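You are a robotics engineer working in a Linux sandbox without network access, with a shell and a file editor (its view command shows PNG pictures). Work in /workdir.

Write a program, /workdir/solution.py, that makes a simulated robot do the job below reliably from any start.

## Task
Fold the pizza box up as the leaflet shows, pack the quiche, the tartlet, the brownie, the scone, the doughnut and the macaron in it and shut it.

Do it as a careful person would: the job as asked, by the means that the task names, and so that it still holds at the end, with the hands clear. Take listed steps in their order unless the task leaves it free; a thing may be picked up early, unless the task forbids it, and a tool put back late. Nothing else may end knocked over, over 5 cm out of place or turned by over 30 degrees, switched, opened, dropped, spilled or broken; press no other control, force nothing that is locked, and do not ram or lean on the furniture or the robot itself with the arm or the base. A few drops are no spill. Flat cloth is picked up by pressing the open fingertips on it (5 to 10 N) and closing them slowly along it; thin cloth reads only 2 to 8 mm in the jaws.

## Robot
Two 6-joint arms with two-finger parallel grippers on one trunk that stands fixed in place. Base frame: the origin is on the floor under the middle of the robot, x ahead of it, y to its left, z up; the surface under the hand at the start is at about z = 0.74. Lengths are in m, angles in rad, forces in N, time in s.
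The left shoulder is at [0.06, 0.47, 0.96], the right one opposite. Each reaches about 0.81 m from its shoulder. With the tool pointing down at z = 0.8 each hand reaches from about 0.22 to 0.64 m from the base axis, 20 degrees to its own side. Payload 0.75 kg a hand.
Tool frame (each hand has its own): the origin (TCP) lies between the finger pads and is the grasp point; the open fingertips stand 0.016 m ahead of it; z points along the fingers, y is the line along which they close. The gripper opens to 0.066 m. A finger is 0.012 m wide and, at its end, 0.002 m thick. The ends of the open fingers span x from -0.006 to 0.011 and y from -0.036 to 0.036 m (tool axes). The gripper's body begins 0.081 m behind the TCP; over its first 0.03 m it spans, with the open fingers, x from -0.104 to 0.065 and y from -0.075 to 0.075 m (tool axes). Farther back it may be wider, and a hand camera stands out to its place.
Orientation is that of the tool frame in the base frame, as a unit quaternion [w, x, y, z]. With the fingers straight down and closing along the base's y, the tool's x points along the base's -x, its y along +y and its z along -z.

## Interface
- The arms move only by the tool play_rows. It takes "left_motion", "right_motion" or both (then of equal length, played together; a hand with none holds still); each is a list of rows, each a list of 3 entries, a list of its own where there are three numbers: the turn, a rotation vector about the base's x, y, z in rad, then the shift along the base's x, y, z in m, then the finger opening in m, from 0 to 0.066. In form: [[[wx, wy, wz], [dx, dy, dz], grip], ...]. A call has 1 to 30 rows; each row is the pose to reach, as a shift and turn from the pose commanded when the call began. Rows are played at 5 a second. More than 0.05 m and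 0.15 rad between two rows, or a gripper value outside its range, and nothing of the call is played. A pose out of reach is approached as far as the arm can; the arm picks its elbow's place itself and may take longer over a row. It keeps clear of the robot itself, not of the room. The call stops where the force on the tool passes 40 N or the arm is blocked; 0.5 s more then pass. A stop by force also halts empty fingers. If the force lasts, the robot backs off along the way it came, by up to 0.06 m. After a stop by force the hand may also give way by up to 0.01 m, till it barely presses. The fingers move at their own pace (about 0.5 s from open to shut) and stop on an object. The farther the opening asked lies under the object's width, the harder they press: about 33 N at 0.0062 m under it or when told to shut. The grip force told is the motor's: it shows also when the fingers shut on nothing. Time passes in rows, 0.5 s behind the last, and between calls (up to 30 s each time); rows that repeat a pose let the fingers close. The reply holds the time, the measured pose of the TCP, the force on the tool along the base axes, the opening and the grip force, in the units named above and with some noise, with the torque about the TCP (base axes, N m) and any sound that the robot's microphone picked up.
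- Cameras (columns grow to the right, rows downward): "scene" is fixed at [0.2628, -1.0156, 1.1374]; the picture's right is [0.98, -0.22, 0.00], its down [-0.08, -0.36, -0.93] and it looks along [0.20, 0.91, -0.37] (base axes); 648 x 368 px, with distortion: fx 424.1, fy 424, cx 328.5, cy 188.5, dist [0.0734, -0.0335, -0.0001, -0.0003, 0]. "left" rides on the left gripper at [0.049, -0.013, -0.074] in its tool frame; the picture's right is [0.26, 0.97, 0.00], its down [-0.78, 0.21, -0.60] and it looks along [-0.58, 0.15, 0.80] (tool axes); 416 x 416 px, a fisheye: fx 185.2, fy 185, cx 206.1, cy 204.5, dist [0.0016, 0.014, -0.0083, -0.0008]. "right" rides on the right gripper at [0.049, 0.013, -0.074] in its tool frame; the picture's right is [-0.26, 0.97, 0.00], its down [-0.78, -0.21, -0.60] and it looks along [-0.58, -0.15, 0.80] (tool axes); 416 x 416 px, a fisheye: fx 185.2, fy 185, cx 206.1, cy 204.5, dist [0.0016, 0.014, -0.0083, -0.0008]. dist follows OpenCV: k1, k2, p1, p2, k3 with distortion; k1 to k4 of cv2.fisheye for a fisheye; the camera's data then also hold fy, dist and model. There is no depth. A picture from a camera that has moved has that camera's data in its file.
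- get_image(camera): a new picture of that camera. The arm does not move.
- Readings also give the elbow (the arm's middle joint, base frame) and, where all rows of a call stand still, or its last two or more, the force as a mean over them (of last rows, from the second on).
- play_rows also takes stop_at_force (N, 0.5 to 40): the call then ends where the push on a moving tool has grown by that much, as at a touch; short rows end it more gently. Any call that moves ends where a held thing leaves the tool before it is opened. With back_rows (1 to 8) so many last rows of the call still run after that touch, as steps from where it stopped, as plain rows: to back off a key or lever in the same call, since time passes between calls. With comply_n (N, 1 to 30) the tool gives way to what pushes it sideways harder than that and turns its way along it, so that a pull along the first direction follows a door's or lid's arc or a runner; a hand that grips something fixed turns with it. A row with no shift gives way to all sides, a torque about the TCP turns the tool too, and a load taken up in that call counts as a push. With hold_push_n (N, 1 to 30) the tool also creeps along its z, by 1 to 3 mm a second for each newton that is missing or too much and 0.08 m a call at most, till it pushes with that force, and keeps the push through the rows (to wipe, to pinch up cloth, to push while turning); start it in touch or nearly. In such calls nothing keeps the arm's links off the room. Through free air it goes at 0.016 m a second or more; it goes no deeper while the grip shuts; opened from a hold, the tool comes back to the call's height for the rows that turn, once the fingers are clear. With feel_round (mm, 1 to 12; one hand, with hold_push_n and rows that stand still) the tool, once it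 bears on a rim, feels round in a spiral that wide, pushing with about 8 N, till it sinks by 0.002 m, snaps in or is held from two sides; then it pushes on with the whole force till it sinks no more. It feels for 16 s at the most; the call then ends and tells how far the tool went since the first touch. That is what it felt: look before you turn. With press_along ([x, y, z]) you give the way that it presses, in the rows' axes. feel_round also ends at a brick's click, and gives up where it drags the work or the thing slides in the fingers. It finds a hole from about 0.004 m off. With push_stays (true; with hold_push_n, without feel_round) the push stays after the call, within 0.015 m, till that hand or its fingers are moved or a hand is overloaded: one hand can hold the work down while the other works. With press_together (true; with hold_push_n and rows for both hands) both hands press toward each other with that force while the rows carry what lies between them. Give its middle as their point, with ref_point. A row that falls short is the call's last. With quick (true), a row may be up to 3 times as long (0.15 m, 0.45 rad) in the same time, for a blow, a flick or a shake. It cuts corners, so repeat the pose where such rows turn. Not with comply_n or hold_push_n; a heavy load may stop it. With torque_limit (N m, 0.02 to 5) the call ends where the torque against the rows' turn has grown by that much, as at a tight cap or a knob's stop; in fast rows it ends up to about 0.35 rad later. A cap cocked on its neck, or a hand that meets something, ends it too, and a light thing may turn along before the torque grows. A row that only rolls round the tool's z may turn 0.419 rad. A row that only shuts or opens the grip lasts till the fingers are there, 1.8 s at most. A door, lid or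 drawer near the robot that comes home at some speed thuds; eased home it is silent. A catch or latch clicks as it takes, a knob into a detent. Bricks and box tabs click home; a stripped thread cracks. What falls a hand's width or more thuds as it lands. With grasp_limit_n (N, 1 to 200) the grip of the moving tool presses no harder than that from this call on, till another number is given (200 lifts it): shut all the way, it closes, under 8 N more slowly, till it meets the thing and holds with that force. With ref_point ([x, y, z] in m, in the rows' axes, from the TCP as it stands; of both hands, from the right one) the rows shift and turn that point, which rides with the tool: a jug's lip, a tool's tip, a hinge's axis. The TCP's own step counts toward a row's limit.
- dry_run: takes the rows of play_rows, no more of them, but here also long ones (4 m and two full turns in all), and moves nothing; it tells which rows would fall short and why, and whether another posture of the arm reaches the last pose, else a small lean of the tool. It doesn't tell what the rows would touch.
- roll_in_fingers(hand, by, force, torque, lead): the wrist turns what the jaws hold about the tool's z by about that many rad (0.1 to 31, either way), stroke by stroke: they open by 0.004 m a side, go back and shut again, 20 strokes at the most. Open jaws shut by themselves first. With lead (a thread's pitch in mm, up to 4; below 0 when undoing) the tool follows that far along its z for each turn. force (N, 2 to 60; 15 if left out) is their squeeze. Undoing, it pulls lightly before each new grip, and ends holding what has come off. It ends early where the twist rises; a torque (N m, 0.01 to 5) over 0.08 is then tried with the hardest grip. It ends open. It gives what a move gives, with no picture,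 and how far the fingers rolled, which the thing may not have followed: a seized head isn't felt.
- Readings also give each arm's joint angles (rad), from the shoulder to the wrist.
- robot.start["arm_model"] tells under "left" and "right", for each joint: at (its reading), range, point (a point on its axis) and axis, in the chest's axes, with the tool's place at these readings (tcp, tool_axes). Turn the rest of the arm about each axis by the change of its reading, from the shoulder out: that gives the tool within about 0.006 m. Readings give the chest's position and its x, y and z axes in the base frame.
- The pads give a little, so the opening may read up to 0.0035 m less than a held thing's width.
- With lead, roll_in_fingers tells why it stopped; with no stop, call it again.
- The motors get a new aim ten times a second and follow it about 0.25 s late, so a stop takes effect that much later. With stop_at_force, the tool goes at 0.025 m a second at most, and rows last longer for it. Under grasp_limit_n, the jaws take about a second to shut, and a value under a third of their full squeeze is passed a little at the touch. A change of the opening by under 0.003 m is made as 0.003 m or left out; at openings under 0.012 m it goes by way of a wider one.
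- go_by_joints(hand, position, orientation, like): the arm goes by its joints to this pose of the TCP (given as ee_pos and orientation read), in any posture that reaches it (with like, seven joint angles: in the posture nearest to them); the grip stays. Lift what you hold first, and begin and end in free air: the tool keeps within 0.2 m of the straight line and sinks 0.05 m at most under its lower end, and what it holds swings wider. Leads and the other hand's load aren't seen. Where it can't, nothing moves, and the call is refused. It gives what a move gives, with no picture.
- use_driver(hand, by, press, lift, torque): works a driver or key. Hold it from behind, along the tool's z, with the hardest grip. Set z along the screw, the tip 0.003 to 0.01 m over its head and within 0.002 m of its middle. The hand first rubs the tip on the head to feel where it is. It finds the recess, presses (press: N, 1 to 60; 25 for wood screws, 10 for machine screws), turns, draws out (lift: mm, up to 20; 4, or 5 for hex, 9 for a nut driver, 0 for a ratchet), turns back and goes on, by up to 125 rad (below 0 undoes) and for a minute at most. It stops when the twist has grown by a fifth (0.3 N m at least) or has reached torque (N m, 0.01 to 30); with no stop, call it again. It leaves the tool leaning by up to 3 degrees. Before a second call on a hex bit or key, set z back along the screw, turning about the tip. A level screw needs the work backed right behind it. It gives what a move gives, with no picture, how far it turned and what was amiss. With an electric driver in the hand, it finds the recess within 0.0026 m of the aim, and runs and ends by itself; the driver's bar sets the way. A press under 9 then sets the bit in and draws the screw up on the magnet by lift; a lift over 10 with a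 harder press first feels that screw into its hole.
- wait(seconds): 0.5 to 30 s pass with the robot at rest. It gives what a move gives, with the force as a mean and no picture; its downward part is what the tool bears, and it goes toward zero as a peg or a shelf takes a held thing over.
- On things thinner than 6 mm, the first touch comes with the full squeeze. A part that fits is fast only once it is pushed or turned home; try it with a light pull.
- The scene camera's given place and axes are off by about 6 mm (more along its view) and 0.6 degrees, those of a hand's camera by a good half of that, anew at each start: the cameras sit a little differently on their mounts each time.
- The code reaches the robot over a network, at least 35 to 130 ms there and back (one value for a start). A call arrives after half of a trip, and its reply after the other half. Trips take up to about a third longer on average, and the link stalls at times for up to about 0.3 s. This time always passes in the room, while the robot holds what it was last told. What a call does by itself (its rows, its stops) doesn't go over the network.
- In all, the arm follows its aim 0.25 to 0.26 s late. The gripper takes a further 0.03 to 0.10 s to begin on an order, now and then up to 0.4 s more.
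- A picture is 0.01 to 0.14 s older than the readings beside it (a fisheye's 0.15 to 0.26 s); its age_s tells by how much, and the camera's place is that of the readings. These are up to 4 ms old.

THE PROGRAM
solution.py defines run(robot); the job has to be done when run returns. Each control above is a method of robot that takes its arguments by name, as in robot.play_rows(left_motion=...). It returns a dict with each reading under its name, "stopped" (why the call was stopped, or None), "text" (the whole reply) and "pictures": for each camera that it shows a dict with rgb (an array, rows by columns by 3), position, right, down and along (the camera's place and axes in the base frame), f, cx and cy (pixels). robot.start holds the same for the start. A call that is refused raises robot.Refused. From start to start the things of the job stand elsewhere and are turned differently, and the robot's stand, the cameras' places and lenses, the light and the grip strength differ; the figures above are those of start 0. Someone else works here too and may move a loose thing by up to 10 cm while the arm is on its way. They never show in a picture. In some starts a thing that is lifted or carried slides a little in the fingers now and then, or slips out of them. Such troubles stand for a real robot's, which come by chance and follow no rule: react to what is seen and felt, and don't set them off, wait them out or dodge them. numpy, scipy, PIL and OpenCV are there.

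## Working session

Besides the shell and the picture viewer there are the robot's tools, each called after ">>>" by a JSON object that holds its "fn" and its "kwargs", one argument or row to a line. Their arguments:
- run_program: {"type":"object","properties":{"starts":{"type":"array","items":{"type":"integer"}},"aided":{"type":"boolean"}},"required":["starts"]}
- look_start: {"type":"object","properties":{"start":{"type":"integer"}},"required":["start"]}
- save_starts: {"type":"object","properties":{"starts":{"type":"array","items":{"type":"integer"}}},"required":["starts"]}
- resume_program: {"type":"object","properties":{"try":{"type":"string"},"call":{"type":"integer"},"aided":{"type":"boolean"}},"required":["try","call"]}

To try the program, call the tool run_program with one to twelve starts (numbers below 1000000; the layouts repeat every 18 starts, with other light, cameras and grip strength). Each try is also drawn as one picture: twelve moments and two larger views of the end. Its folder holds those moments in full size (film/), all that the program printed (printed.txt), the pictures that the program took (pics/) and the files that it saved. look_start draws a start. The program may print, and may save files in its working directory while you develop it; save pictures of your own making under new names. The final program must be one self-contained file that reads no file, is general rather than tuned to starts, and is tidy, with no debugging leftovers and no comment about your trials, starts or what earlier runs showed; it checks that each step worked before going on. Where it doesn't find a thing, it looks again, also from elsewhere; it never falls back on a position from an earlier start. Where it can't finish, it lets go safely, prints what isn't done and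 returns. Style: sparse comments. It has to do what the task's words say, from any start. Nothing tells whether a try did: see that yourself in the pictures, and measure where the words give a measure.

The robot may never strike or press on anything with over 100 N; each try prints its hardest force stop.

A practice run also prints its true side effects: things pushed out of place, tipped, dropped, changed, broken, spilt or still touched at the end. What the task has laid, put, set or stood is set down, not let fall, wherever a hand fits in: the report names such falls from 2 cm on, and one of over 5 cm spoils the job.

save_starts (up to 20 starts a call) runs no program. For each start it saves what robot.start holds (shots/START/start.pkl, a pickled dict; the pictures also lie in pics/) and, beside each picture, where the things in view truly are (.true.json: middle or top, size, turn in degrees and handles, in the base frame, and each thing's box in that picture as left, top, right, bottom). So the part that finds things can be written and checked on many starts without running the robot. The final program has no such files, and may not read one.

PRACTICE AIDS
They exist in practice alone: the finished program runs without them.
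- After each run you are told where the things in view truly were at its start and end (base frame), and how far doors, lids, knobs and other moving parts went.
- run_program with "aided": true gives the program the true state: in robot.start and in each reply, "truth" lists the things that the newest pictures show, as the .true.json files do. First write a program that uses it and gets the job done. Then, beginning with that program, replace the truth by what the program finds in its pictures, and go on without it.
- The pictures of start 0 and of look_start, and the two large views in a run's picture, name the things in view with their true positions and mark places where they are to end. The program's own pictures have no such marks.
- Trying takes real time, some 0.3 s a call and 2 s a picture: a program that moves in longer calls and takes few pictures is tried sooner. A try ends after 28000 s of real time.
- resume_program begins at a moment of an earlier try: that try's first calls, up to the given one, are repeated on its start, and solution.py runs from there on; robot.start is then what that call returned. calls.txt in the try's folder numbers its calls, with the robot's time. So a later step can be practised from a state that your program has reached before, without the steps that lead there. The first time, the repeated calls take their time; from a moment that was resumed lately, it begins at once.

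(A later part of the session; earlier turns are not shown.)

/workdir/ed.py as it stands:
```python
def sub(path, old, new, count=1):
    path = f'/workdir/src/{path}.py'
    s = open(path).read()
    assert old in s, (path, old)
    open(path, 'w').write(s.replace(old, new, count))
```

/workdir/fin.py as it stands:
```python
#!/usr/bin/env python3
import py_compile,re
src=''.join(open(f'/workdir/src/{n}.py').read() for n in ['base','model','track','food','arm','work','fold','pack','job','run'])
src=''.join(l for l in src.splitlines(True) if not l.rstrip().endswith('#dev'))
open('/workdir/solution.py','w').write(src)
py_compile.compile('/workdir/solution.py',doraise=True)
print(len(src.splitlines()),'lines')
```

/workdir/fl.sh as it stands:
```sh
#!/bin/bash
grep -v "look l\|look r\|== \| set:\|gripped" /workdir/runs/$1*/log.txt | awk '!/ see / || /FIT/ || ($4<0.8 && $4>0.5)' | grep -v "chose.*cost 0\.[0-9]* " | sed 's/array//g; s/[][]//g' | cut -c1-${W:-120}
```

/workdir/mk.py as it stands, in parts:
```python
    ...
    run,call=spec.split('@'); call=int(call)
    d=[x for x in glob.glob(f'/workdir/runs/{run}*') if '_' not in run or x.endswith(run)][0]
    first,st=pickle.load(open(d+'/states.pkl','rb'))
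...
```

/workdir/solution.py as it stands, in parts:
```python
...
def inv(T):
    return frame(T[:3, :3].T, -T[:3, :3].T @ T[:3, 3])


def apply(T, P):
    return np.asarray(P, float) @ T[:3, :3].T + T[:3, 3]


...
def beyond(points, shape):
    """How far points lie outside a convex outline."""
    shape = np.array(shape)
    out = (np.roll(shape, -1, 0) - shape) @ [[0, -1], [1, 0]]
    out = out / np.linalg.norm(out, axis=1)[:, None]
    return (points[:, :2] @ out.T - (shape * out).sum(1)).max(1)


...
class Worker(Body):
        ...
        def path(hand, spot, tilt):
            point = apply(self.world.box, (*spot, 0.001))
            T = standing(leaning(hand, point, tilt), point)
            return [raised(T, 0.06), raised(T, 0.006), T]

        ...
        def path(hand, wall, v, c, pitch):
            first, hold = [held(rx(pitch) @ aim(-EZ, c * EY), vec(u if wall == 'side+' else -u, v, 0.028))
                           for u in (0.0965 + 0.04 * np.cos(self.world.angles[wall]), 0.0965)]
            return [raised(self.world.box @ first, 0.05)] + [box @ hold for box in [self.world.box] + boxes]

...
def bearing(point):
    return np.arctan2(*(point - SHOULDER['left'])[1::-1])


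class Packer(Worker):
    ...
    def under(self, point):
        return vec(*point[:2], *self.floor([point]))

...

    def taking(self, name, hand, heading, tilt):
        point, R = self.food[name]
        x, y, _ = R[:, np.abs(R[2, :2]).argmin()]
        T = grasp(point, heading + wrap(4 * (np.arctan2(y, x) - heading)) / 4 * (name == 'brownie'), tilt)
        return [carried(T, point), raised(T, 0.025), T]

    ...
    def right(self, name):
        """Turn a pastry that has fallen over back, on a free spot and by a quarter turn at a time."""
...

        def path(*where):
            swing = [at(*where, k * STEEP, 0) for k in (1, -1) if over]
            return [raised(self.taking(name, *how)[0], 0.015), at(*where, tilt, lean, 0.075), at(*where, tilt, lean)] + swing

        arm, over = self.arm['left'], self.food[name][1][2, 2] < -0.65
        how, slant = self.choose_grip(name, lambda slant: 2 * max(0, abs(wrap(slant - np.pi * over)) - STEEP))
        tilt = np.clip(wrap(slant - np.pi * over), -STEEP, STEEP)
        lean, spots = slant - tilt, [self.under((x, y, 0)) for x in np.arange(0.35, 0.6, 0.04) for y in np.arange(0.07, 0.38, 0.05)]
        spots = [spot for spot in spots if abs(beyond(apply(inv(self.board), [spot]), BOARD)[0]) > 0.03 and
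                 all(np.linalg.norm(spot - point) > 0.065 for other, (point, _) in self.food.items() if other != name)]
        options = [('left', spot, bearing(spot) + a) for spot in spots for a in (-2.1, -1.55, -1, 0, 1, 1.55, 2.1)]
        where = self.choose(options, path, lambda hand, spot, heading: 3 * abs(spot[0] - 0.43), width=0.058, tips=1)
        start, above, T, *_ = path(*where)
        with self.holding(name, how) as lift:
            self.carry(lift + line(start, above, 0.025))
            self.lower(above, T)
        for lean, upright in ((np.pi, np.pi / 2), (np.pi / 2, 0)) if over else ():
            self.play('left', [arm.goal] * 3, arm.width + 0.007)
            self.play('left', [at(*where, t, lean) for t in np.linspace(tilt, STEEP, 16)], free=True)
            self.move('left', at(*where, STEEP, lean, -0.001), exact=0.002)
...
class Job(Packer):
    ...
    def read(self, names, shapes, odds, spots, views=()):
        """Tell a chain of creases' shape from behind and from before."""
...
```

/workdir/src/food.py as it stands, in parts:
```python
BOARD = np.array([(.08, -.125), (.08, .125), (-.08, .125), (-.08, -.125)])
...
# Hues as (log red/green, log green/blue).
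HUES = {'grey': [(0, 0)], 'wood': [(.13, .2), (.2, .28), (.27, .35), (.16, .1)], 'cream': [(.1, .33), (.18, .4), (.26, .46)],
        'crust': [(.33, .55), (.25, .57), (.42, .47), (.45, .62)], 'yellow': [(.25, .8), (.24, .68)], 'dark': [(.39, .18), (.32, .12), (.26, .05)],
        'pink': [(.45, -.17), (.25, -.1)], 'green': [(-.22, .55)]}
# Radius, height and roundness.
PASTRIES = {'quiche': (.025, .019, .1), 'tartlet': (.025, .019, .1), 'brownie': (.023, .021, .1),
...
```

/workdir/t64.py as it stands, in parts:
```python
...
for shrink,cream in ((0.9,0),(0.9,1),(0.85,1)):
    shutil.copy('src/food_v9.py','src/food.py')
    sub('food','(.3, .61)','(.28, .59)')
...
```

```bash
cd /workdir && python3 - <<'EOF'
import sys,re; sys.path.insert(0,'/workdir')
from ed import sub
s=open('src/food.py').read()
a=s.index("HUES = {"); b=s.index("# Radius, height")
s=s[:a]+"""HUES = {'grey': [(0, 0)], 'wood': [(.13, .2), (.2, .28), (.27, .35), (.16, .1)], 'cream': [(.1, .33), (.18, .4), (.26, .46)],
        'crust': [(.33, .55), (.25, .57), (.42, .47), (.45, .62)], 'yellow': [(.25, .8), (.24, .68)],
        'dark': [(.39, .18), (.32, .12), (.26, .05)], 'pink': [(.45, -.17), (.25, -.1)], 'green': [(-.22, .55)]}
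"""+s[b:]
open('src/food.py','w').write(s)
sub('pack',"""        lean, spots = slant - tilt, [self.under((x, y, 0)) for x in np.arange(0.35, 0.6, 0.04) for y in np.arange(0.07, 0.38, 0.05)]
        spots = [spot for spot in spots if abs(beyond(apply(inv(self.board), [spot]), BOARD)[0]) > 0.03 and
                 all(np.linalg.norm(spot - point) > 0.065 for other, (point, _) in self.food.items() if other != name)]
        options = [('left', spot, bearing(spot) + a) for spot in spots for a in (-2.1, -1.55, -1, 0, 1, 1.55, 2.1)]
""","""        lean = slant - tilt
        options = [('left', spot, bearing(spot) + a) for spot in self.free_spots(name) for a in (-2.1, -1.55, -1, 0, 1, 1.55, 2.1)]
""".replace("        options = [('left', spot, bearing(spot) + a) for spot in self.free_spots(name) for a in (-2.1, -1.55, -1, 0, 1, 1.55, 2.1)]\n",
"        options = [('left', spot, bearing(spot) + a) for spot in self.room_for(name) for a in (-2.1, -1.55, -1, 0, 1, 1.55, 2.1)]\n"))
sub('pack',"""    def taking(self, name,""","""    def room_for(self, name):
        \"\"\"Level spots beside the box that are clear of the other pastries.\"\"\"
        spots = [self.under((x, y, 0)) for x in np.arange(0.35, 0.6, 0.04) for y in np.arange(0.07, 0.38, 0.05)]
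        return [spot for spot in spots if abs(beyond(apply(inv(self.board), [spot]), BOARD)[0]) > 0.03 and
                all(np.linalg.norm(spot - point) > 0.065 for other, (point, _) in self.food.items() if other != name)]

    def taking(self, name,""")
EOF
./fin.py && awk 'length>130{print NR": "length": "$0}' solution.py
python3 - <<'EOF'
import sys; sys.path.insert(0,'/workdir')
from ed import sub
sub('x14',"FLIP, DROPS = ('doughnut',), 1","FLIP, DROPS = ('quiche', 'doughnut'), 1")
sub('x14',"""            self.right(name)
            del self.food[name]""","""            try:
                self.right(name)
            except Trouble:
                del self.drops[name]
                raise
            del self.food[name]""")
EOF
./mk.py x14 127_start120@691
```

```text
2382 lines
/workdir/runs/127_start120 691 ['clock']
```

>>> {"fn": "resume_program", "kwargs": {
  "try": "127_start120",
  "call": 691,
  "aided": true
}}

```text
start 120: the program ran to its end; ended at 1732 s after 422 calls; force stops 0; side effects: none; picture: runs/139_start120/film.png
truly, at the start (base frame, m): pizza box middle [0.498, -0.194, 0.741], turned -168.0 degrees; quiche middle [0.39, 0.165, 0.759], turned -34.0 degrees; pizza box inside top [0.499, -0.196, 0.743], turned -168.0 degrees; tartlet middle [0.458, 0.12, 0.759], turned -34.0 degrees; brownie middle [0.435, 0.233, 0.76], turned -34.0 degrees; scone middle [0.504, 0.188, 0.763], turned -34.0 degrees; doughnut middle [0.481, 0.302, 0.761], turned -34.0 degrees; macaron middle [0.549, 0.256, 0.761], turned -34.0 degrees; pastry board middle [0.47, 0.211, 0.745], turned -34.0 degrees; pizza box right front ear middle [0.354, -0.093, 0.741], turned to -0.0 degrees (shut 90.0, open 0.0); pizza box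 right side middle [0.379, -0.218, 0.741], turned to 0.0 degrees (shut 90.0, open 0.0); pizza box wall top middle [0.467, -0.042, 0.741], turned to -0.0 degrees (shut 90.0, open 0.0); pizza box front wall middle [0.473, -0.07, 0.741], turned to -0.0 degrees (shut 90.0, open 0.0); pizza box inner wall middle [0.462, -0.015, 0.741], turned to 0.0 degrees (shut 90.0, open 0.0); pizza box right back ear middle [0.405, -0.342, 0.741], turned to 0.0 degrees (shut 90.0, open 0.0); pizza box left front ear middle [0.592, -0.045, 0.741], turned to -0.0 degrees (shut 90.0, open 0.0)
truly, at the end (base frame, m): pizza box middle [0.365, -0.063, 0.741], turned 178.0 degrees; quiche middle [0.399, -0.126, 0.752], turned -46.0 degrees; pizza box inside top [0.365, -0.065, 0.743], turned 178.0 degrees; tartlet middle [0.329, -0.12, 0.752], turned -66.0 degrees; brownie middle [0.399, -0.066, 0.753], turned -2.0 degrees; scone middle [0.326, -0.063, 0.756], turned -49.0 degrees; doughnut middle [0.405, -0.01, 0.754], turned -77.0 degrees; macaron middle [0.328, -0.015, 0.754], turned -62.0 degrees; pizza box wall top middle [0.369, 0.035, 0.792], turned to 89.1 degrees (shut 90.0, open 0.0); pizza box right front ear middle [0.301, 0.038, 0.767], turned to 89.6 degrees (shut 90.0, open 0.0); pizza box inner wall middle [0.369, 0.032, 0.767], turned to 90.1 degrees (shut 90.0, open 0.0); pizza box front wall middle [0.369, 0.039, 0.767], turned to 89.4 degrees (shut 90.0, open 0.0); pizza box right side middle [0.268, -0.06, 0.767], turned to 89.2 degrees (shut 90.0, open 0.0); pizza box right lid wing middle [0.266, -0.302, 0.796], turned to 94.3 degrees (shut 90.0, open 0.0); pizza box lid flap middle [0.352, -0.407, 0.82], turned to 56.2 degrees (shut 90.0, open 0.0); pizza box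 lid middle [0.356, -0.307, 0.776], turned to 1.6 degrees (shut 90.0, open 0.0)
truly, parts that move: pizza box right front ear turns from 90 (shut) to 0 (open) degrees: -0 at the start, -6.2 to 172 on the way, 89.6 at the end; pizza box right side turns from 90 (shut) to 0 (open) degrees: 0 at the start, 0 to 137.6 on the way, 89.2 at the end; pizza box wall top turns from 90 (shut) to 0 (open) degrees: -0 at the start, -0.3 to 93.6 on the way, 89.1 at the end; pizza box front wall turns from 90 (shut) to 0 (open) degrees: -0 at the start, -0.5 to 91 on the way, 89.4 at the end; pizza box inner wall turns from 90 (shut) to 0 (open) degrees: 0 at the start, 0 to 109.6 on the way, 90.1 at the end; pizza box right back ear turns from 90 (shut) to 0 (open) degrees: 0 at the start, -6.1 to 172 on the way, 89 at the end; pizza box left front ear turns from 90 (shut) to 0 (open) degrees: -0 at the start, -9.1 to 172 on the way, 89.6 at the end; pizza box back wall turns from 90 (shut) to 0 (open) degrees: -0 at the start, -2.3 to 13.2 on the way, 13.1 at the end
1113 calls, cpu 85
END brownie (array([31.,  2., 12.]), 0)
END scone (array([-42.,   1.,  15.]), 0)
END doughnut (array([35., 58., 13.]), 0)
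END macaron (array([-42.,  49.,  13.]), 0)
```

```bash
cd /workdir && ./fl.sh 139 | head -110
```

```text
FLIPPED quiche ((425., 370., 749.), 'tilt', 180, 'box', ( 48., 433.,   8.))
741 see quiche 0.78 (435,364,740) e(10,-6) z749 tilt180 FIT z750 tilt180 to33
747 see quiche 0.88 (430,365,741) e(5,-5) z749 tilt180 FIT z750 tilt176 to166
750 see quiche 0.90 (434,367,741) e(9,-3) z749 tilt180 FIT z750 tilt176 to162
752 see quiche 0.97 (427,363,741) e(2,-7) z749 tilt180 FIT z750 tilt176 to156
packing the quiche: it has moved
761 see quiche 0.89 (434,364,740) e(9,-6) z749 tilt180 FIT z750 tilt179 to-171
764 see quiche 0.92 (434,366,740) e(9,-4) z749 tilt180 FIT z750 tilt179 to-176
766 see quiche 0.91 (434,366,740) e(9,-4) z749 tilt180 FIT z750 tilt179 to-180
RIGHTED quiche ((424., 371., 749.), 'tilt', 0, 'box', ( 49., 434.,   8.))
  chose left 0.15 0.75 cost 1.17 strain 0.80
DROP quiche 20/28 ((410.,  69., 749.), 'tilt', 0, 'box', ( 41., 131.,   8.))
packing the quiche: it has slipped from the fingers
820 see quiche 0.79 (413,67,740) e(3,-2) z749 tilt0
  chose left 0.15 0.75 cost 1.18 strain 0.81
RESULT packing the quiche True
DROP tartlet 8/17 ((432.,  72., 756.), 'tilt', 18, 'box', ( 61., 136.,  15.))
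packing the tartlet: it has slipped from the fingers
859 see tartlet 0.45 (435,70,740) e(3,-2) z756 tilt18 FIT z750 tilt1 to-166
862 see tartlet 0.54 (439,66,740) e(7,-6) z756 tilt18 FIT z750 tilt1 to-175
864 see tartlet 0.50 (439,68,740) e(7,-4) z756 tilt18 FIT z750 tilt1 to179
RESULT packing the tartlet True
DROP brownie 12/18 ((412.,  66., 756.), 'tilt', 10, 'box', ( 41., 130.,  15.))
packing the brownie: it has slipped from the fingers
898 see brownie 0.86 (416,63,744) e(4,-3) z756 tilt10 FIT z754 tilt10 to146
901 see brownie 0.70 (416,60,744) e(4,-6) z756 tilt10 FIT z754 tilt10 to152
903 see brownie 0.72 (417,56,744) e(5,-10) z756 tilt10 FIT z754 tilt10 to152
RESULT packing the brownie True
DROP scone 12/19 ((425.,  65., 758.), 'tilt', 15, 'box', ( 54., 130.,  17.))
packing the scone: it has slipped from the fingers
935 see scone 0.85 (429,63,743) e(4,-2) z758 tilt15 FIT z756 tilt14 to-142
938 see scone 0.87 (431,58,743) e(6,-7) z758 tilt15 FIT z756 tilt14 to-148
940 see scone 0.90 (430,60,743) e(5,-5) z758 tilt15 FIT z756 tilt14 to-151
RESULT packing the scone True
FLIPPED doughnut ((429., 224., 761.), 'tilt', 180, 'box', ( 52., 288.,  20.))
994 see doughnut 0.76 (431,219,750) e(2,-5) z761 tilt180 FIT z761 tilt178 to-23
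1000 see doughnut 0.81 (430,220,750) e(1,-4) z761 tilt180 FIT z761 tilt178 to-112
1003 see doughnut 0.76 (432,221,750) e(3,-3) z761 tilt180 FIT z761 tilt178 to-120
1005 see doughnut 0.76 (432,221,750) e(3,-3) z761 tilt180 FIT z761 tilt178 to-126
RIGHTED doughnut ((425., 222., 761.), 'tilt', 0, 'box', ( 49., 287.,  20.))
DROP doughnut 16/22 ((411.,  67., 751.), 'tilt', 0, 'box', ( 40., 131.,  10.))
packing the doughnut: it has slipped from the fingers
1056 see doughnut 0.86 (414,64,740) e(3,-3) z751 tilt0 FIT z751 tilt2 to140
1059 see doughnut 0.90 (423,69,740) e(12,2) z751 tilt0 FIT z751 tilt2 to136
1061 see doughnut 0.91 (424,67,740) e(13,0) z751 tilt0 FIT z751 tilt2 to133
RESULT packing the doughnut True
DROP macaron 15/20 ((409.,  71., 752.), 'tilt', 5, 'box', ( 37., 140.,  11.))
packing the macaron: it has slipped from the fingers
1095 see macaron 0.78 (414,68,740) e(4,-3) z751 tilt0 FIT z751 tilt3 to129
1098 see macaron 0.76 (416,67,740) e(6,-4) z751 tilt0 FIT z751 tilt3 to125
1100 see macaron 0.76 (415,68,740) e(5,-3) z751 tilt0 FIT z751 tilt3 to120
RESULT packing the macaron True
END quiche (( 34., -58.,  11.), 0)
END tartlet ((-36., -55.,  11.), 0)
END brownie ((31.,  2., 12.), 0)
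END scone ((-42.,   1.,  15.), 0)
END doughnut ((35., 58., 13.), 0)
END macaron ((-42.,  49.,  13.), 0)
```

```bash
cd /workdir && for n in food pack job work; do cp src/$n.py src/${n}_v9.py; done; ./mk.py main
```

```text
(no output)
```

>>> {"fn": "run_program", "kwargs": {
  "starts": [134,135,136,137,138,139,140,141,142,143,144,145],
  "aided": true
}}

```text
start 134: the program ran to its end; ended at 1156 s after 736 calls; force stops 1, the hardest at 40 N; side effects: none; picture: runs/140_start134/film.png
truly, at the start (base frame, m): pizza box middle [0.327, -0.091, 0.741], turned -168.0 degrees; quiche middle [0.392, 0.179, 0.759], turned -23.0 degrees; pizza box inside top [0.328, -0.093, 0.743], turned -168.0 degrees; tartlet middle [0.468, 0.147, 0.759], turned -23.0 degrees; brownie middle [0.424, 0.254, 0.76], turned -23.0 degrees; scone middle [0.5, 0.222, 0.763], turned -23.0 degrees; doughnut middle [0.456, 0.33, 0.761], turned -23.0 degrees; macaron middle [0.532, 0.298, 0.761], turned -23.0 degrees; pizza box left side middle [0.446, -0.067, 0.741], turned to 0.0 degrees (shut 90.0, open 0.0); pizza box front wall middle [0.302, 0.033, 0.741], turned to -0.0 degrees (shut 90.0, open 0.0); pizza box wall top middle [0.296, 0.061, 0.741], turned to -0.0 degrees (shut 90.0, open 0.0); pizza box left front ear middle [0.421, 0.058, 0.741], turned to -0.0 degrees (shut 90.0, open 0.0); pizza box right side middle [0.208, -0.116, 0.741], turned to 0.0 degrees (shut 90.0, open 0.0); pizza box back wall middle [0.353, -0.215, 0.741], turned to -0.0 degrees (shut 90.0, open 0.0); pizza box inner wall middle [0.29, 0.088, 0.741], turned to 0.0 degrees (shut 90.0, open 0.0); pizza box right front ear middle [0.182, 0.009, 0.741], turned to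 -0.0 degrees (shut 90.0, open 0.0)
truly, at the end (base frame, m): pizza box middle [0.363, -0.041, 0.741], turned 180.0 degrees; pizza box inside top [0.363, -0.043, 0.743], turned 180.0 degrees; pizza box back wall middle [0.363, -0.144, 0.767], turned to 87.6 degrees (shut 90.0, open 0.0); pastry board middle [0.462, 0.238, 0.745], turned -23.0 degrees; pizza box wall top middle [0.364, 0.057, 0.792], turned to 90.1 degrees (shut 90.0, open 0.0); pizza box lid middle [0.363, -0.048, 0.788], turned to 94.4 degrees (shut 90.0, open 0.0); pizza box right lid wing middle [0.272, -0.045, 0.768], turned to 91.0 degrees (shut 90.0, open 0.0); pizza box right side middle [0.267, -0.041, 0.767], turned to 89.6 degrees (shut 90.0, open 0.0); pizza box front wall middle [0.364, 0.061, 0.767], turned to 89.4 degrees (shut 90.0, open 0.0); pizza box inner wall middle [0.364, 0.053, 0.767], turned to 89.1 degrees (shut 90.0, open 0.0); pizza box left side middle [0.46, -0.042, 0.767], turned to 89.6 degrees (shut 90.0, open 0.0)
truly, parts that move: pizza box left side turns from 90 (shut) to 0 (open) degrees: 0 at the start, 0 to 137.9 on the way, 89.6 at the end; pizza box front wall turns from 90 (shut) to 0 (open) degrees: -0 at the start, -0.5 to 90.9 on the way, 89.4 at the end; pizza box wall top turns from 90 (shut) to 0 (open) degrees: -0 at the start, -0.2 to 98.4 on the way, 90.1 at the end; pizza box left front ear turns from 90 (shut) to 0 (open) degrees: -0 at the start, -6.9 to 172 on the way, 89.6 at the end; pizza box right side turns from 90 (shut) to 0 (open) degrees: 0 at the start, 0 to 137.8 on the way, 89.6 at the end; pizza box back wall turns from 90 (shut) to 0 (open) degrees: -0 at the start, -2.4 to 90.5 on the way, 87.6 at the end; pizza box inner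 wall turns from 90 (shut) to 0 (open) degrees: 0 at the start, 0 to 109.9 on the way, 89.1 at the end; pizza box right front ear turns from 90 (shut) to 0 (open) degrees: -0 at the start, -6.6 to 172 on the way, 89.6 at the end
736 calls, cpu 109
  stop right in row 3 (right hand): the held thing left the tool;
  lid edges 78 79
  shapes (171, 94.0, 84.0, 87.0) (164, 88.0, 94.0, 85.0)
LEFT []

start 135: the program ran to its end; ended at 1234 s after 756 calls; force stops 0; side effects: none; picture: runs/140_start135/film.png
truly, at the start (base frame, m): pizza box middle [0.45, -0.125, 0.741], turned -176.0 degrees; quiche middle [0.624, 0.323, 0.759], turned 153.0 degrees; pizza box inside top [0.45, -0.126, 0.743], turned -176.0 degrees; tartlet middle [0.551, 0.361, 0.759], turned 153.0 degrees; brownie middle [0.586, 0.25, 0.76], turned 153.0 degrees; scone middle [0.513, 0.288, 0.763], turned 153.0 degrees; doughnut middle [0.548, 0.177, 0.761], turned 153.0 degrees; macaron middle [0.476, 0.215, 0.761], turned 153.0 degrees; pizza box right front ear middle [0.319, -0.006, 0.741], turned to -0.0 degrees (shut 90.0, open 0.0); pizza box right side middle [0.328, -0.133, 0.741], turned to 0.0 degrees (shut 90.0, open 0.0); pizza box front wall middle [0.44, 0.002, 0.741], turned to -0.0 degrees (shut 90.0, open 0.0); pizza box wall top middle [0.438, 0.03, 0.741], turned to -0.0 degrees (shut 90.0, open 0.0); pizza box inner wall middle [0.436, 0.058, 0.741], turned to 0.0 degrees (shut 90.0, open 0.0); pastry board middle [0.55, 0.269, 0.745], turned 153.0 degrees; pizza box right back ear middle [0.338, -0.259, 0.741], turned to 0.0 degrees (shut 90.0, open 0.0); pizza box back wall middle [0.459, -0.251, 0.741], turned to -0.0 degrees (shut 90.0,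 open 0.0)
truly, at the end (base frame, m): pizza box middle [0.37, -0.052, 0.741], turned 178.0 degrees; pizza box inside top [0.37, -0.053, 0.743], turned 178.0 degrees; pizza box right back ear middle [0.298, -0.148, 0.767], turned to 89.5 degrees (shut 90.0, open 0.0); pizza box back wall middle [0.366, -0.154, 0.767], turned to 87.6 degrees (shut 90.0, open 0.0); pizza box lid middle [0.369, -0.059, 0.788], turned to 94.3 degrees (shut 90.0, open 0.0); pizza box wall top middle [0.373, 0.047, 0.792], turned to 89.9 degrees (shut 90.0, open 0.0); pizza box right lid wing middle [0.279, -0.053, 0.768], turned to 93.2 degrees (shut 90.0, open 0.0); pizza box right side middle [0.273, -0.048, 0.767], turned to 89.6 degrees (shut 90.0, open 0.0); pizza box front wall middle [0.373, 0.05, 0.767], turned to 89.4 degrees (shut 90.0, open 0.0); pastry board middle [0.55, 0.269, 0.745], turned 153.0 degrees; pizza box inner wall middle [0.373, 0.043, 0.767], turned to 89.3 degrees (shut 90.0, open 0.0); pizza box lid flap middle [0.373, 0.039, 0.764], turned to 85.4 degrees (shut 90.0, open 0.0); pizza box left side middle [0.466, -0.055, 0.767], turned to 89.6 degrees (shut 90.0, open 0.0)
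truly, parts that move: pizza box right front ear turns from 90 (shut) to 0 (open) degrees: -0 at the start, -5 to 172 on the way, 89.6 at the end; pizza box right side turns from 90 (shut) to 0 (open) degrees: 0 at the start, 0 to 137 on the way, 89.6 at the end; pizza box front wall turns from 90 (shut) to 0 (open) degrees: -0 at the start, -1.4 to 91.3 on the way, 89.4 at the end; pizza box wall top turns from 90 (shut) to 0 (open) degrees: -0 at the start, -0.2 to 98.2 on the way, 89.9 at the end; pizza box inner wall turns from 90 (shut) to 0 (open) degrees: 0 at the start, -0.1 to 109.3 on the way, 89.3 at the end; pizza box right back ear turns from 90 (shut) to 0 (open) degrees: 0 at the start, -5 to 172 on the way, 89.5 at the end; pizza box back wall turns from 90 (shut) to 0 (open) degrees: -0 at the start, -1.8 to 90.7 on the way, 87.6 at the end; pizza box left front ear turns from 90 (shut) to 0 (open) degrees: -0 at the start, -5.7 to 172 on the way, 89.6 at the end
756 calls, cpu 114
packing the quiche: it has slipped from the fingers
  lid edges 37 37
  shapes (203, 89.0, 93.0, 85.0) (191, 96.0, 83.0, 87.0)
LEFT []

start 136: the program ran to its end; ended at 1183 s after 730 calls; force stops 0; side effects: none; picture: runs/140_start136/film.png
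truly, at the start (base frame, m): pizza box middle [0.389, -0.093, 0.741], turned 155.0 degrees; quiche middle [0.562, 0.382, 0.759], turned -174.0 degrees; pizza box inside top [0.388, -0.095, 0.743], turned 155.0 degrees; tartlet middle [0.481, 0.373, 0.759], turned -174.0 degrees; brownie middle [0.571, 0.3, 0.76], turned -174.0 degrees; scone middle [0.489, 0.292, 0.763], turned -174.0 degrees; doughnut middle [0.579, 0.219, 0.761], turned -174.0 degrees; macaron middle [0.498, 0.21, 0.761], turned -174.0 degrees; pizza box right side middle [0.278, -0.042, 0.741], turned to 0.0 degrees (shut 90.0, open 0.0); pizza box front wall middle [0.442, 0.022, 0.741], turned to -0.0 degrees (shut 90.0, open 0.0); pizza box right front ear middle [0.332, 0.074, 0.741], turned to -0.0 degrees (shut 90.0, open 0.0); pizza box wall top middle [0.454, 0.048, 0.741], turned to -0.0 degrees (shut 90.0, open 0.0); pizza box inner wall middle [0.466, 0.073, 0.741], turned to 0.0 degrees (shut 90.0, open 0.0); pizza box back wall middle [0.335, -0.208, 0.741], turned to -0.0 degrees (shut 90.0, open 0.0); pizza box right back ear middle [0.225, -0.156, 0.741], turned to 0.0 degrees (shut 90.0, open 0.0); pizza box left side middle [0.499, -0.144, 0.741], turned to 0.0 degrees (shut 90.0, open 0.0)
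truly, at the end (base frame, m): pizza box middle [0.371, -0.043, 0.741], turned -179.0 degrees; pizza box inside top [0.371, -0.044, 0.743], turned -179.0 degrees; pizza box back wall middle [0.373, -0.145, 0.767], turned to 87.6 degrees (shut 90.0, open 0.0); pastry board middle [0.53, 0.296, 0.745], turned -174.0 degrees; pizza box wall top middle [0.369, 0.056, 0.792], turned to 90.0 degrees (shut 90.0, open 0.0); pizza box lid middle [0.371, -0.05, 0.788], turned to 94.4 degrees (shut 90.0, open 0.0); pizza box right lid wing middle [0.279, -0.049, 0.768], turned to 90.8 degrees (shut 90.0, open 0.0); pizza box right side middle [0.274, -0.044, 0.767], turned to 89.6 degrees (shut 90.0, open 0.0); pizza box front wall middle [0.369, 0.059, 0.767], turned to 89.4 degrees (shut 90.0, open 0.0); pizza box inner wall middle [0.369, 0.052, 0.767], turned to 89.2 degrees (shut 90.0, open 0.0); pizza box left side middle [0.468, -0.041, 0.767], turned to 89.6 degrees (shut 90.0, open 0.0)
truly, parts that move: pizza box right side turns from 90 (shut) to 0 (open) degrees: 0 at the start, 0 to 138.6 on the way, 89.6 at the end; pizza box front wall turns from 90 (shut) to 0 (open) degrees: -0 at the start, -0 to 91 on the way, 89.4 at the end; pizza box right front ear turns from 90 (shut) to 0 (open) degrees: -0 at the start, -8.4 to 172 on the way, 89.6 at the end; pizza box wall top turns from 90 (shut) to 0 (open) degrees: -0 at the start, -0.2 to 98 on the way, 90 at the end; pizza box inner wall turns from 90 (shut) to 0 (open) degrees: 0 at the start, 0 to 111 on the way, 89.2 at the end; pizza box back wall turns from 90 (shut) to 0 (open) degrees: -0 at the start, -3 to 90.5 on the way, 87.6 at the end; pizza box right back ear turns from 90 (shut) to 0 (open)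 degrees: 0 at the start, -8.4 to 169.9 on the way, 89.4 at the end; pizza box left side turns from 90 (shut) to 0 (open) degrees: 0 at the start, 0 to 139.1 on the way, 89.6 at the end
730 calls, cpu 110
  unknown ['wing+']
  lid edges 44 44
  shapes (212, 88.0, 94.0, 85.0) (211, 89.0, 93.0, 71.0)
LEFT []

start 137: the program ran to its end; ended at 1431 s after 857 calls; force stops 0; side effects: none; picture: runs/140_start137/film.png
truly, at the start (base frame, m): pizza box middle [0.386, -0.155, 0.741], turned 179.0 degrees; quiche middle [0.513, 0.327, 0.759], turned -131.0 degrees; pizza box inside top [0.386, -0.157, 0.743], turned 179.0 degrees; tartlet middle [0.459, 0.266, 0.759], turned -131.0 degrees; brownie middle [0.575, 0.273, 0.76], turned -131.0 degrees; scone middle [0.521, 0.212, 0.763], turned -131.0 degrees; doughnut middle [0.636, 0.219, 0.761], turned -131.0 degrees; macaron middle [0.582, 0.158, 0.761], turned -131.0 degrees; pizza box front wall middle [0.388, -0.028, 0.741], turned to -0.0 degrees (shut 90.0, open 0.0); pizza box wall top middle [0.388, 0.0, 0.741], turned to -0.0 degrees (shut 90.0, open 0.0); pizza box right front ear middle [0.266, -0.025, 0.741], turned to -0.0 degrees (shut 90.0, open 0.0); pizza box inner wall middle [0.389, 0.028, 0.741], turned to 0.0 degrees (shut 90.0, open 0.0); pizza box right side middle [0.264, -0.153, 0.741], turned to 0.0 degrees (shut 90.0, open 0.0); pizza box left front ear middle [0.509, -0.029, 0.741], turned to -0.0 degrees (shut 90.0, open 0.0); pizza box left side middle [0.507, -0.157, 0.741], turned to 0.0 degrees (shut 90.0, open 0.0); pastry board middle [0.548, 0.243, 0.745], turned -131.0 degrees
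truly, at the end (base frame, m): pizza box inside top [0.367, -0.058, 0.743], turned 179.0 degrees; pizza box back wall middle [0.366, -0.159, 0.767], turned to 87.6 degrees (shut 90.0, open 0.0); pizza box lid middle [0.367, -0.063, 0.788], turned to 94.4 degrees (shut 90.0, open 0.0); pizza box right lid wing middle [0.275, -0.06, 0.768], turned to 91.5 degrees (shut 90.0, open 0.0); pizza box right side middle [0.27, -0.055, 0.767], turned to 89.6 degrees (shut 90.0, open 0.0); pizza box wall top middle [0.368, 0.042, 0.792], turned to 89.1 degrees (shut 90.0, open 0.0); pizza box front wall middle [0.368, 0.046, 0.767], turned to 89.4 degrees (shut 90.0, open 0.0); pastry board middle [0.548, 0.243, 0.745], turned -131.0 degrees; pizza box inner wall middle [0.368, 0.038, 0.767], turned to 90.0 degrees (shut 90.0, open 0.0); pizza box left side middle [0.464, -0.057, 0.767], turned to 89.6 degrees (shut 90.0, open 0.0)
truly, parts that move: pizza box front wall turns from 90 (shut) to 0 (open) degrees: -0 at the start, -0.1 to 91.3 on the way, 89.4 at the end; pizza box wall top turns from 90 (shut) to 0 (open) degrees: -0 at the start, -0.3 to 96.9 on the way, 89.1 at the end; pizza box right front ear turns from 90 (shut) to 0 (open) degrees: -0 at the start, -5.7 to 172 on the way, 89.6 at the end; pizza box inner wall turns from 90 (shut) to 0 (open) degrees: 0 at the start, 0 to 109.5 on the way, 90 at the end; pizza box right side turns from 90 (shut) to 0 (open) degrees: 0 at the start, 0 to 137.3 on the way, 89.6 at the end; pizza box left front ear turns from 90 (shut) to 0 (open) degrees: -0 at the start, -7.3 to 172 on the way, 89.6 at the end; pizza box left side turns from 90 (shut) to 0 (open) degrees: 0 at the start, 0 to 138.1 on the way, 89.6 at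 the end; pizza box back wall turns from 90 (shut) to 0 (open) degrees: -0 at the start, -1.7 to 90.5 on the way, 87.6 at the end
857 calls, cpu 131
  stop right in row 3 (right hand): the held thing left the tool;
  lid edges 23 23
  shapes (225, 88.0, 94.0, 85.0) (142, 85.0, 30.0, 61.0)
LEFT []

start 138: the program ran to its end; ended at 1260 s after 775 calls; force stops 0; side effects: none; picture: runs/140_start138/film.png
truly, at the start (base frame, m): pizza box middle [0.498, -0.194, 0.741], turned -169.0 degrees; quiche middle [0.39, 0.165, 0.759], turned -34.0 degrees; pizza box inside top [0.499, -0.196, 0.743], turned -169.0 degrees; tartlet middle [0.459, 0.119, 0.759], turned -34.0 degrees; brownie middle [0.436, 0.233, 0.76], turned -34.0 degrees; scone middle [0.504, 0.188, 0.763], turned -34.0 degrees; doughnut middle [0.481, 0.301, 0.761], turned -34.0 degrees; macaron middle [0.549, 0.256, 0.761], turned -34.0 degrees; pizza box right front ear middle [0.354, -0.093, 0.741], turned to -0.0 degrees (shut 90.0, open 0.0); pastry board middle [0.47, 0.21, 0.745], turned -34.0 degrees; pizza box right side middle [0.379, -0.218, 0.741], turned to 0.0 degrees (shut 90.0, open 0.0); pizza box wall top middle [0.467, -0.042, 0.741], turned to -0.0 degrees (shut 90.0, open 0.0); pizza box front wall middle [0.473, -0.07, 0.741], turned to -0.0 degrees (shut 90.0, open 0.0); pizza box inner wall middle [0.462, -0.015, 0.741], turned to 0.0 degrees (shut 90.0, open 0.0); pizza box right back ear middle [0.404, -0.342, 0.741], turned to 0.0 degrees (shut 90.0, open 0.0); pizza box left front ear middle [0.592, -0.045, 0.741], turned to -0.0 degrees (shut 90.0, open 0.0)
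truly, at the end (base frame, m): pizza box inside top [0.364, -0.046, 0.743], turned 179.0 degrees; pizza box back wall middle [0.363, -0.146, 0.767], turned to 87.6 degrees (shut 90.0, open 0.0); pastry board middle [0.47, 0.21, 0.745], turned -34.0 degrees; pizza box lid middle [0.364, -0.051, 0.788], turned to 94.4 degrees (shut 90.0, open 0.0); pizza box wall top middle [0.366, 0.055, 0.792], turned to 89.5 degrees (shut 90.0, open 0.0); pizza box right lid wing middle [0.272, -0.047, 0.768], turned to 90.6 degrees (shut 90.0, open 0.0); pizza box right front ear middle [0.298, 0.056, 0.767], turned to 89.6 degrees (shut 90.0, open 0.0); pizza box right side middle [0.268, -0.042, 0.767], turned to 89.6 degrees (shut 90.0, open 0.0); pizza box front wall middle [0.366, 0.058, 0.767], turned to 89.4 degrees (shut 90.0, open 0.0); pizza box inner wall middle [0.366, 0.051, 0.767], turned to 89.7 degrees (shut 90.0, open 0.0); pizza box lid flap middle [0.366, 0.046, 0.764], turned to 85.4 degrees (shut 90.0, open 0.0); pizza box left side middle [0.461, -0.045, 0.767], turned to 89.6 degrees (shut 90.0, open 0.0)
truly, parts that move: pizza box right front ear turns from 90 (shut) to 0 (open) degrees: -0 at the start, -6.7 to 172 on the way, 89.6 at the end; pizza box right side turns from 90 (shut) to 0 (open) degrees: 0 at the start, 0 to 137.8 on the way, 89.6 at the end; pizza box wall top turns from 90 (shut) to 0 (open) degrees: -0 at the start, -0.3 to 97.8 on the way, 89.5 at the end; pizza box front wall turns from 90 (shut) to 0 (open) degrees: -0 at the start, -0.7 to 91.9 on the way, 89.4 at the end; pizza box inner wall turns from 90 (shut) to 0 (open) degrees: 0 at the start, 0 to 110.3 on the way, 89.7 at the end; pizza box right back ear turns from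 90 (shut) to 0 (open) degrees: 0 at the start, -6.7 to 171.5 on the way, 89.5 at the end; pizza box left front ear turns from 90 (shut) to 0 (open) degrees: -0 at the start, -5.8 to 172 on the way, 89.6 at the end; pizza box back wall turns from 90 (shut) to 0 (open) degrees: -0 at the start, -2.8 to 90.5 on the way, 87.6 at the end
775 calls, cpu 120
  lid edges 38 38
  stop left in row 3 (left hand): the held thing left the tool; 
  shapes (181, 89.0, 94.0, 85.0) (139, 56.0, -5.0, 60.0)
LEFT []

start 139: the program ran to its end; ended at 1381 s after 873 calls; force stops 0; side effects: none; picture: runs/140_start139/film.png
truly, at the start (base frame, m): pizza box middle [0.407, -0.22, 0.741], turned -172.0 degrees; quiche middle [0.401, 0.252, 0.759], turned -91.0 degrees; pizza box inside top [0.407, -0.221, 0.743], turned -172.0 degrees; tartlet middle [0.399, 0.17, 0.759], turned -91.0 degrees; brownie middle [0.483, 0.25, 0.76], turned -91.0 degrees; scone middle [0.481, 0.168, 0.763], turned -91.0 degrees; doughnut middle [0.565, 0.248, 0.761], turned -91.0 degrees; macaron middle [0.563, 0.166, 0.761], turned -91.0 degrees; pastry board middle [0.482, 0.209, 0.745], turned -91.0 degrees; pizza box right front ear middle [0.269, -0.11, 0.741], turned to -0.0 degrees (shut 90.0, open 0.0); pizza box inner wall middle [0.382, -0.038, 0.741], turned to 0.0 degrees (shut 90.0, open 0.0); pizza box wall top middle [0.386, -0.066, 0.741], turned to -0.0 degrees (shut 90.0, open 0.0); pizza box front wall middle [0.39, -0.094, 0.741], turned to -0.0 degrees (shut 90.0, open 0.0); pizza box right side middle [0.287, -0.237, 0.741], turned to 0.0 degrees (shut 90.0, open 0.0); pizza box left front ear middle [0.51, -0.077, 0.741], turned to -0.0 degrees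 (shut 90.0, open 0.0); pizza box left side middle [0.528, -0.203, 0.741], turned to 0.0 degrees (shut 90.0, open 0.0)
truly, at the end (base frame, m): pizza box middle [0.366, -0.032, 0.741], turned 179.0 degrees; pizza box inside top [0.366, -0.034, 0.743], turned 179.0 degrees; pizza box right back ear middle [0.296, -0.13, 0.767], turned to 89.5 degrees (shut 90.0, open 0.0); pizza box back wall middle [0.365, -0.135, 0.767], turned to 87.6 degrees (shut 90.0, open 0.0); pastry board middle [0.482, 0.209, 0.745], turned -91.0 degrees; pizza box wall top middle [0.367, 0.066, 0.791], turned to 91.8 degrees (shut 90.0, open 0.0); pizza box front wall middle [0.367, 0.069, 0.767], turned to 89.4 degrees (shut 90.0, open 0.0); pizza box inner wall middle [0.367, 0.062, 0.767], turned to 87.4 degrees (shut 90.0, open 0.0); pizza box lid middle [0.366, -0.04, 0.788], turned to 94.3 degrees (shut 90.0, open 0.0); pizza box right lid wing middle [0.275, -0.036, 0.768], turned to 93.1 degrees (shut 90.0, open 0.0); pizza box lid flap middle [0.367, 0.058, 0.764], turned to 85.4 degrees (shut 90.0, open 0.0); pizza box right side middle [0.269, -0.031, 0.767], turned to 89.6 degrees (shut 90.0, open 0.0); pizza box left side middle [0.463, -0.034, 0.767], turned to 89.6 degrees (shut 90.0, open 0.0)
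truly, parts that move: pizza box right front ear turns from 90 (shut) to 0 (open) degrees: -0 at the start, -19.4 to 172 on the way, 89.6 at the end; pizza box inner wall turns from 90 (shut) to 0 (open) degrees: 0 at the start, 0 to 109.8 on the way, 87.4 at the end; pizza box wall top turns from 90 (shut) to 0 (open) degrees: -0 at the start, -0.3 to 98 on the way, 91.8 at the end; pizza box front wall turns from 90 (shut) to 0 (open) degrees: -0 at the start, -0.1 to 91.2 on the way, 89.4 at the end; pizza box right side turns from 90 (shut) to 0 (open) degrees: 0 at the start, 0 to 139.6 on the way, 89.6 at the end; pizza box left front ear turns from 90 (shut) to 0 (open) degrees: -0 at the start, -5.1 to 172 on the way, 89.6 at the end; pizza box left side turns from 90 (shut) to 0 (open) degrees: 0 at the start, 0 to 137 on the way, 89.6 at the end; pizza box right back ear turns from 90 (shut) to 0 (open) degrees: 0 at the start, -10.4 to 172 on the way, 89.5 at the end
873 calls, cpu 144
packing the quiche: it has slipped from the fingers
  lid edges 44 44
  shapes (181, 89.0, 87.0, 87.0) (118, 52.0, 0.0, 69.0)
LEFT []

start 140: the program ran to its end; ended at 1295 s after 781 calls; force stops 0; side effects: none; picture: runs/140_start140/film.png
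truly, at the start (base frame, m): pizza box middle [0.448, -0.256, 0.741], turned 166.0 degrees; quiche middle [0.541, 0.11, 0.759], turned 98.0 degrees; pizza box inside top [0.448, -0.258, 0.743], turned 166.0 degrees; tartlet middle [0.529, 0.192, 0.759], turned 98.0 degrees; brownie middle [0.459, 0.099, 0.76], turned 98.0 degrees; scone middle [0.448, 0.18, 0.763], turned 98.0 degrees; doughnut middle [0.378, 0.087, 0.761], turned 98.0 degrees; macaron middle [0.367, 0.168, 0.761], turned 98.0 degrees; pizza box right front ear middle [0.36, -0.103, 0.741], turned to -0.0 degrees (shut 90.0, open 0.0); pastry board middle [0.454, 0.139, 0.745], turned 98.0 degrees; pizza box right side middle [0.33, -0.227, 0.741], turned to 0.0 degrees (shut 90.0, open 0.0); pizza box front wall middle [0.478, -0.133, 0.741], turned to -0.0 degrees (shut 90.0, open 0.0); pizza box wall top middle [0.485, -0.106, 0.741], turned to -0.0 degrees (shut 90.0, open 0.0); pizza box inner wall middle [0.492, -0.078, 0.741], turned to 0.0 degrees (shut 90.0, open 0.0); pizza box right back ear middle [0.3, -0.35, 0.741], turned to 0.0 degrees (shut 90.0, open 0.0); pizza box left front ear middle [0.596, -0.161, 0.741], turned to -0.0 degrees (shut 90.0, open 0.0)
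truly, at the end (base frame, m): pizza box middle [0.366, -0.071, 0.741], turned 179.0 degrees; pizza box inside top [0.366, -0.073, 0.743], turned 179.0 degrees; pizza box back wall middle [0.365, -0.174, 0.767], turned to 87.6 degrees (shut 90.0, open 0.0); pizza box lid middle [0.366, -0.078, 0.788], turned to 94.3 degrees (shut 90.0, open 0.0); pizza box right lid wing middle [0.276, -0.074, 0.768], turned to 93.6 degrees (shut 90.0, open 0.0); pizza box right side middle [0.27, -0.07, 0.767], turned to 89.6 degrees (shut 90.0, open 0.0); pastry board middle [0.454, 0.139, 0.745], turned 98.0 degrees; pizza box wall top middle [0.368, 0.027, 0.791], turned to 91.0 degrees (shut 90.0, open 0.0); pizza box front wall middle [0.368, 0.031, 0.767], turned to 89.4 degrees (shut 90.0, open 0.0); pizza box left side middle [0.463, -0.072, 0.767], turned to 89.7 degrees (shut 90.0, open 0.0); pizza box inner wall middle [0.368, 0.024, 0.767], turned to 88.2 degrees (shut 90.0, open 0.0)
truly, parts that move: pizza box right front ear turns from 90 (shut) to 0 (open) degrees: -0 at the start, -4.1 to 172 on the way, 89.6 at the end; pizza box right side turns from 90 (shut) to 0 (open) degrees: 0 at the start, 0 to 136.6 on the way, 89.6 at the end; pizza box front wall turns from 90 (shut) to 0 (open) degrees: -0 at the start, -0.1 to 91.3 on the way, 89.4 at the end; pizza box wall top turns from 90 (shut) to 0 (open) degrees: -0 at the start, -0.2 to 98.2 on the way, 91 at the end; pizza box inner wall turns from 90 (shut) to 0 (open) degrees: 0 at the start, 0 to 110 on the way, 88.2 at the end; pizza box right back ear turns from 90 (shut) to 0 (open) degrees: 0 at the start, -4.1 to 172 on the way, 89.5 at the end; pizza box left front ear turns from 90 (shut) to 0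 (open) degrees: -0 at the start, -14.3 to 172 on the way, 89.6 at the end; pizza box back wall turns from 90 (shut) to 0 (open) degrees: -0 at the start, -1.4 to 90.7 on the way, 87.6 at the end
781 calls, cpu 117
  stop right in row 3 (right hand): the held thing left the tool;
  lid edges 30 30
  shapes (227, 86.0, 92.0, 87.0) (123, 81.0, 53.0, 47.0)
LEFT []

start 141: the program ran to its end; ended at 1193 s after 720 calls; force stops 0; side effects: none; picture: runs/140_start141/film.png
truly, at the start (base frame, m): pizza box middle [0.385, -0.156, 0.741], turned -178.0 degrees; quiche middle [0.52, 0.246, 0.759], turned 143.0 degrees; pizza box inside top [0.385, -0.158, 0.743], turned -178.0 degrees; tartlet middle [0.454, 0.295, 0.759], turned 143.0 degrees; brownie middle [0.471, 0.18, 0.76], turned 143.0 degrees; scone middle [0.405, 0.229, 0.763], turned 143.0 degrees; doughnut middle [0.422, 0.114, 0.761], turned 143.0 degrees; macaron middle [0.356, 0.163, 0.761], turned 143.0 degrees; pastry board middle [0.438, 0.204, 0.745], turned 143.0 degrees; pizza box right front ear middle [0.26, -0.032, 0.741], turned to -0.0 degrees (shut 90.0, open 0.0); pizza box right side middle [0.263, -0.16, 0.741], turned to 0.0 degrees (shut 90.0, open 0.0); pizza box front wall middle [0.381, -0.03, 0.741], turned to -0.0 degrees (shut 90.0, open 0.0); pizza box wall top middle [0.38, -0.001, 0.741], turned to -0.0 degrees (shut 90.0, open 0.0); pizza box inner wall middle [0.379, 0.027, 0.741], turned to 0.0 degrees (shut 90.0, open 0.0); pizza box right back ear middle [0.267, -0.286, 0.741], turned to 0.0 degrees (shut 90.0, open 0.0); pizza box left front ear middle [0.503, -0.025, 0.741], turned to -0.0 degrees (shut 90.0, open 0.0)
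truly, at the end (base frame, m): pizza box middle [0.367, -0.062, 0.741], turned 180.0 degrees; pizza box inside top [0.367, -0.063, 0.743], turned 180.0 degrees; pizza box right back ear middle [0.297, -0.16, 0.767], turned to 89.5 degrees (shut 90.0, open 0.0); pizza box back wall middle [0.366, -0.164, 0.767], turned to 87.6 degrees (shut 90.0, open 0.0); pastry board middle [0.438, 0.204, 0.745], turned 143.0 degrees; pizza box lid middle [0.367, -0.069, 0.788], turned to 94.3 degrees (shut 90.0, open 0.0); pizza box right lid wing middle [0.275, -0.066, 0.768], turned to 92.3 degrees (shut 90.0, open 0.0); pizza box right side middle [0.27, -0.061, 0.767], turned to 89.6 degrees (shut 90.0, open 0.0); pizza box wall top middle [0.367, 0.037, 0.792], turned to 89.6 degrees (shut 90.0, open 0.0); pizza box front wall middle [0.367, 0.04, 0.767], turned to 89.4 degrees (shut 90.0, open 0.0); pizza box inner wall middle [0.367, 0.033, 0.767], turned to 89.5 degrees (shut 90.0, open 0.0); pizza box left side middle [0.463, -0.062, 0.767], turned to 89.6 degrees (shut 90.0, open 0.0)
truly, parts that move: pizza box right front ear turns from 90 (shut) to 0 (open) degrees: -0 at the start, -6.2 to 172 on the way, 89.6 at the end; pizza box right side turns from 90 (shut) to 0 (open) degrees: 0 at the start, 0 to 137.6 on the way, 89.6 at the end; pizza box front wall turns from 90 (shut) to 0 (open) degrees: -0 at the start, -0.3 to 91.6 on the way, 89.4 at the end; pizza box wall top turns from 90 (shut) to 0 (open) degrees: -0 at the start, -0.2 to 98.3 on the way, 89.6 at the end; pizza box inner wall turns from 90 (shut) to 0 (open) degrees: 0 at the start, 0 to 109.7 on the way, 89.5 at the end; pizza box right back ear turns from 90 (shut) to 0 (open) degrees: 0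 at the start, -6.2 to 172 on the way, 89.5 at the end; pizza box left front ear turns from 90 (shut) to 0 (open) degrees: -0 at the start, -7.9 to 172 on the way, 89.6 at the end; pizza box left side turns from 90 (shut) to 0 (open) degrees: 0 at the start, 0 to 138.4 on the way, 89.6 at the end
720 calls, cpu 109
  unknown ['wing+']
  lid edges 34 34
  shapes (193, 89.0, 93.0, 85.0) (192, 89.0, 92.0, 70.0)
LEFT []

start 142: the program ran to its end; ended at 1361 s after 852 calls; force stops 1, the hardest at 40 N; side effects: none; picture: runs/140_start142/film.png
truly, at the start (base frame, m): pizza box middle [0.301, -0.146, 0.741], turned 173.0 degrees; quiche middle [0.577, 0.133, 0.759], turned 32.0 degrees; pizza box inside top [0.301, -0.148, 0.743], turned 173.0 degrees; tartlet middle [0.647, 0.177, 0.759], turned 32.0 degrees; brownie middle [0.533, 0.202, 0.76], turned 32.0 degrees; scone middle [0.603, 0.246, 0.763], turned 32.0 degrees; doughnut middle [0.49, 0.271, 0.761], turned 32.0 degrees; macaron middle [0.559, 0.315, 0.761], turned 32.0 degrees; pizza box front wall middle [0.317, -0.02, 0.741], turned to -0.0 degrees (shut 90.0, open 0.0); pizza box wall top middle [0.321, 0.008, 0.741], turned to -0.0 degrees (shut 90.0, open 0.0); pizza box left side middle [0.422, -0.162, 0.741], turned to 0.0 degrees (shut 90.0, open 0.0); pizza box left front ear middle [0.438, -0.035, 0.741], turned to -0.0 degrees (shut 90.0, open 0.0); pizza box inner wall middle [0.324, 0.035, 0.741], turned to 0.0 degrees (shut 90.0, open 0.0); pizza box right side middle [0.18, -0.131, 0.741], turned to 0.0 degrees (shut 90.0, open 0.0); pizza box right front ear middle [0.197, -0.004, 0.741], turned to -0.0 degrees (shut 90.0, open 0.0); pizza box back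 wall middle [0.285, -0.272, 0.741], turned to -0.0 degrees (shut 90.0, open 0.0)
truly, at the end (base frame, m): pizza box middle [0.366, -0.051, 0.741], turned 179.0 degrees; pizza box inside top [0.366, -0.053, 0.743], turned 179.0 degrees; pizza box back wall middle [0.364, -0.154, 0.767], turned to 87.6 degrees (shut 90.0, open 0.0); pizza box lid middle [0.366, -0.058, 0.788], turned to 94.4 degrees (shut 90.0, open 0.0); pizza box right lid wing middle [0.274, -0.054, 0.768], turned to 91.1 degrees (shut 90.0, open 0.0); pizza box wall top middle [0.367, 0.048, 0.791], turned to 91.0 degrees (shut 90.0, open 0.0); pizza box right side middle [0.269, -0.05, 0.767], turned to 89.6 degrees (shut 90.0, open 0.0); pizza box front wall middle [0.367, 0.051, 0.767], turned to 89.4 degrees (shut 90.0, open 0.0); pizza box inner wall middle [0.367, 0.044, 0.767], turned to 88.2 degrees (shut 90.0, open 0.0); pizza box lid flap middle [0.367, 0.039, 0.764], turned to 85.4 degrees (shut 90.0, open 0.0); pastry board middle [0.568, 0.224, 0.745], turned 32.0 degrees; pizza box left side middle [0.462, -0.052, 0.767], turned to 89.6 degrees (shut 90.0, open 0.0)
truly, parts that move: pizza box front wall turns from 90 (shut) to 0 (open) degrees: -0 at the start, -0 to 91.1 on the way, 89.4 at the end; pizza box wall top turns from 90 (shut) to 0 (open) degrees: -0 at the start, -0.3 to 95.6 on the way, 91 at the end; pizza box left side turns from 90 (shut) to 0 (open) degrees: 0 at the start, 0 to 136.8 on the way, 89.6 at the end; pizza box left front ear turns from 90 (shut) to 0 (open) degrees: -0 at the start, -4.5 to 172 on the way, 89.6 at the end; pizza box inner wall turns from 90 (shut) to 0 (open) degrees: 0 at the start, 0 to 109.5 on the way, 88.2 at the end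; pizza box right side turns from 90 (shut) to 0 (open) degrees: 0 at the start, 0 to 138.2 on the way, 89.6 at the end; pizza box right front ear turns from 90 (shut) to 0 (open) degrees: -0 at the start, -7.5 to 172 on the way, 89.6 at the end; pizza box back wall turns from 90 (shut) to 0 (open) degrees: -0 at the start, -3.5 to 90.5 on the way, 87.6 at the end
852 calls, cpu 126
packing the quiche: it has moved
  lid edges 39 39
  shapes (253, 90.0, 88.0, 71.0) (249, 88.0, 94.0, 85.0)
LEFT []

start 143: the program ran to its end; ended at 1525 s after 982 calls; force stops 0; side effects: none; picture: runs/140_start143/film.png
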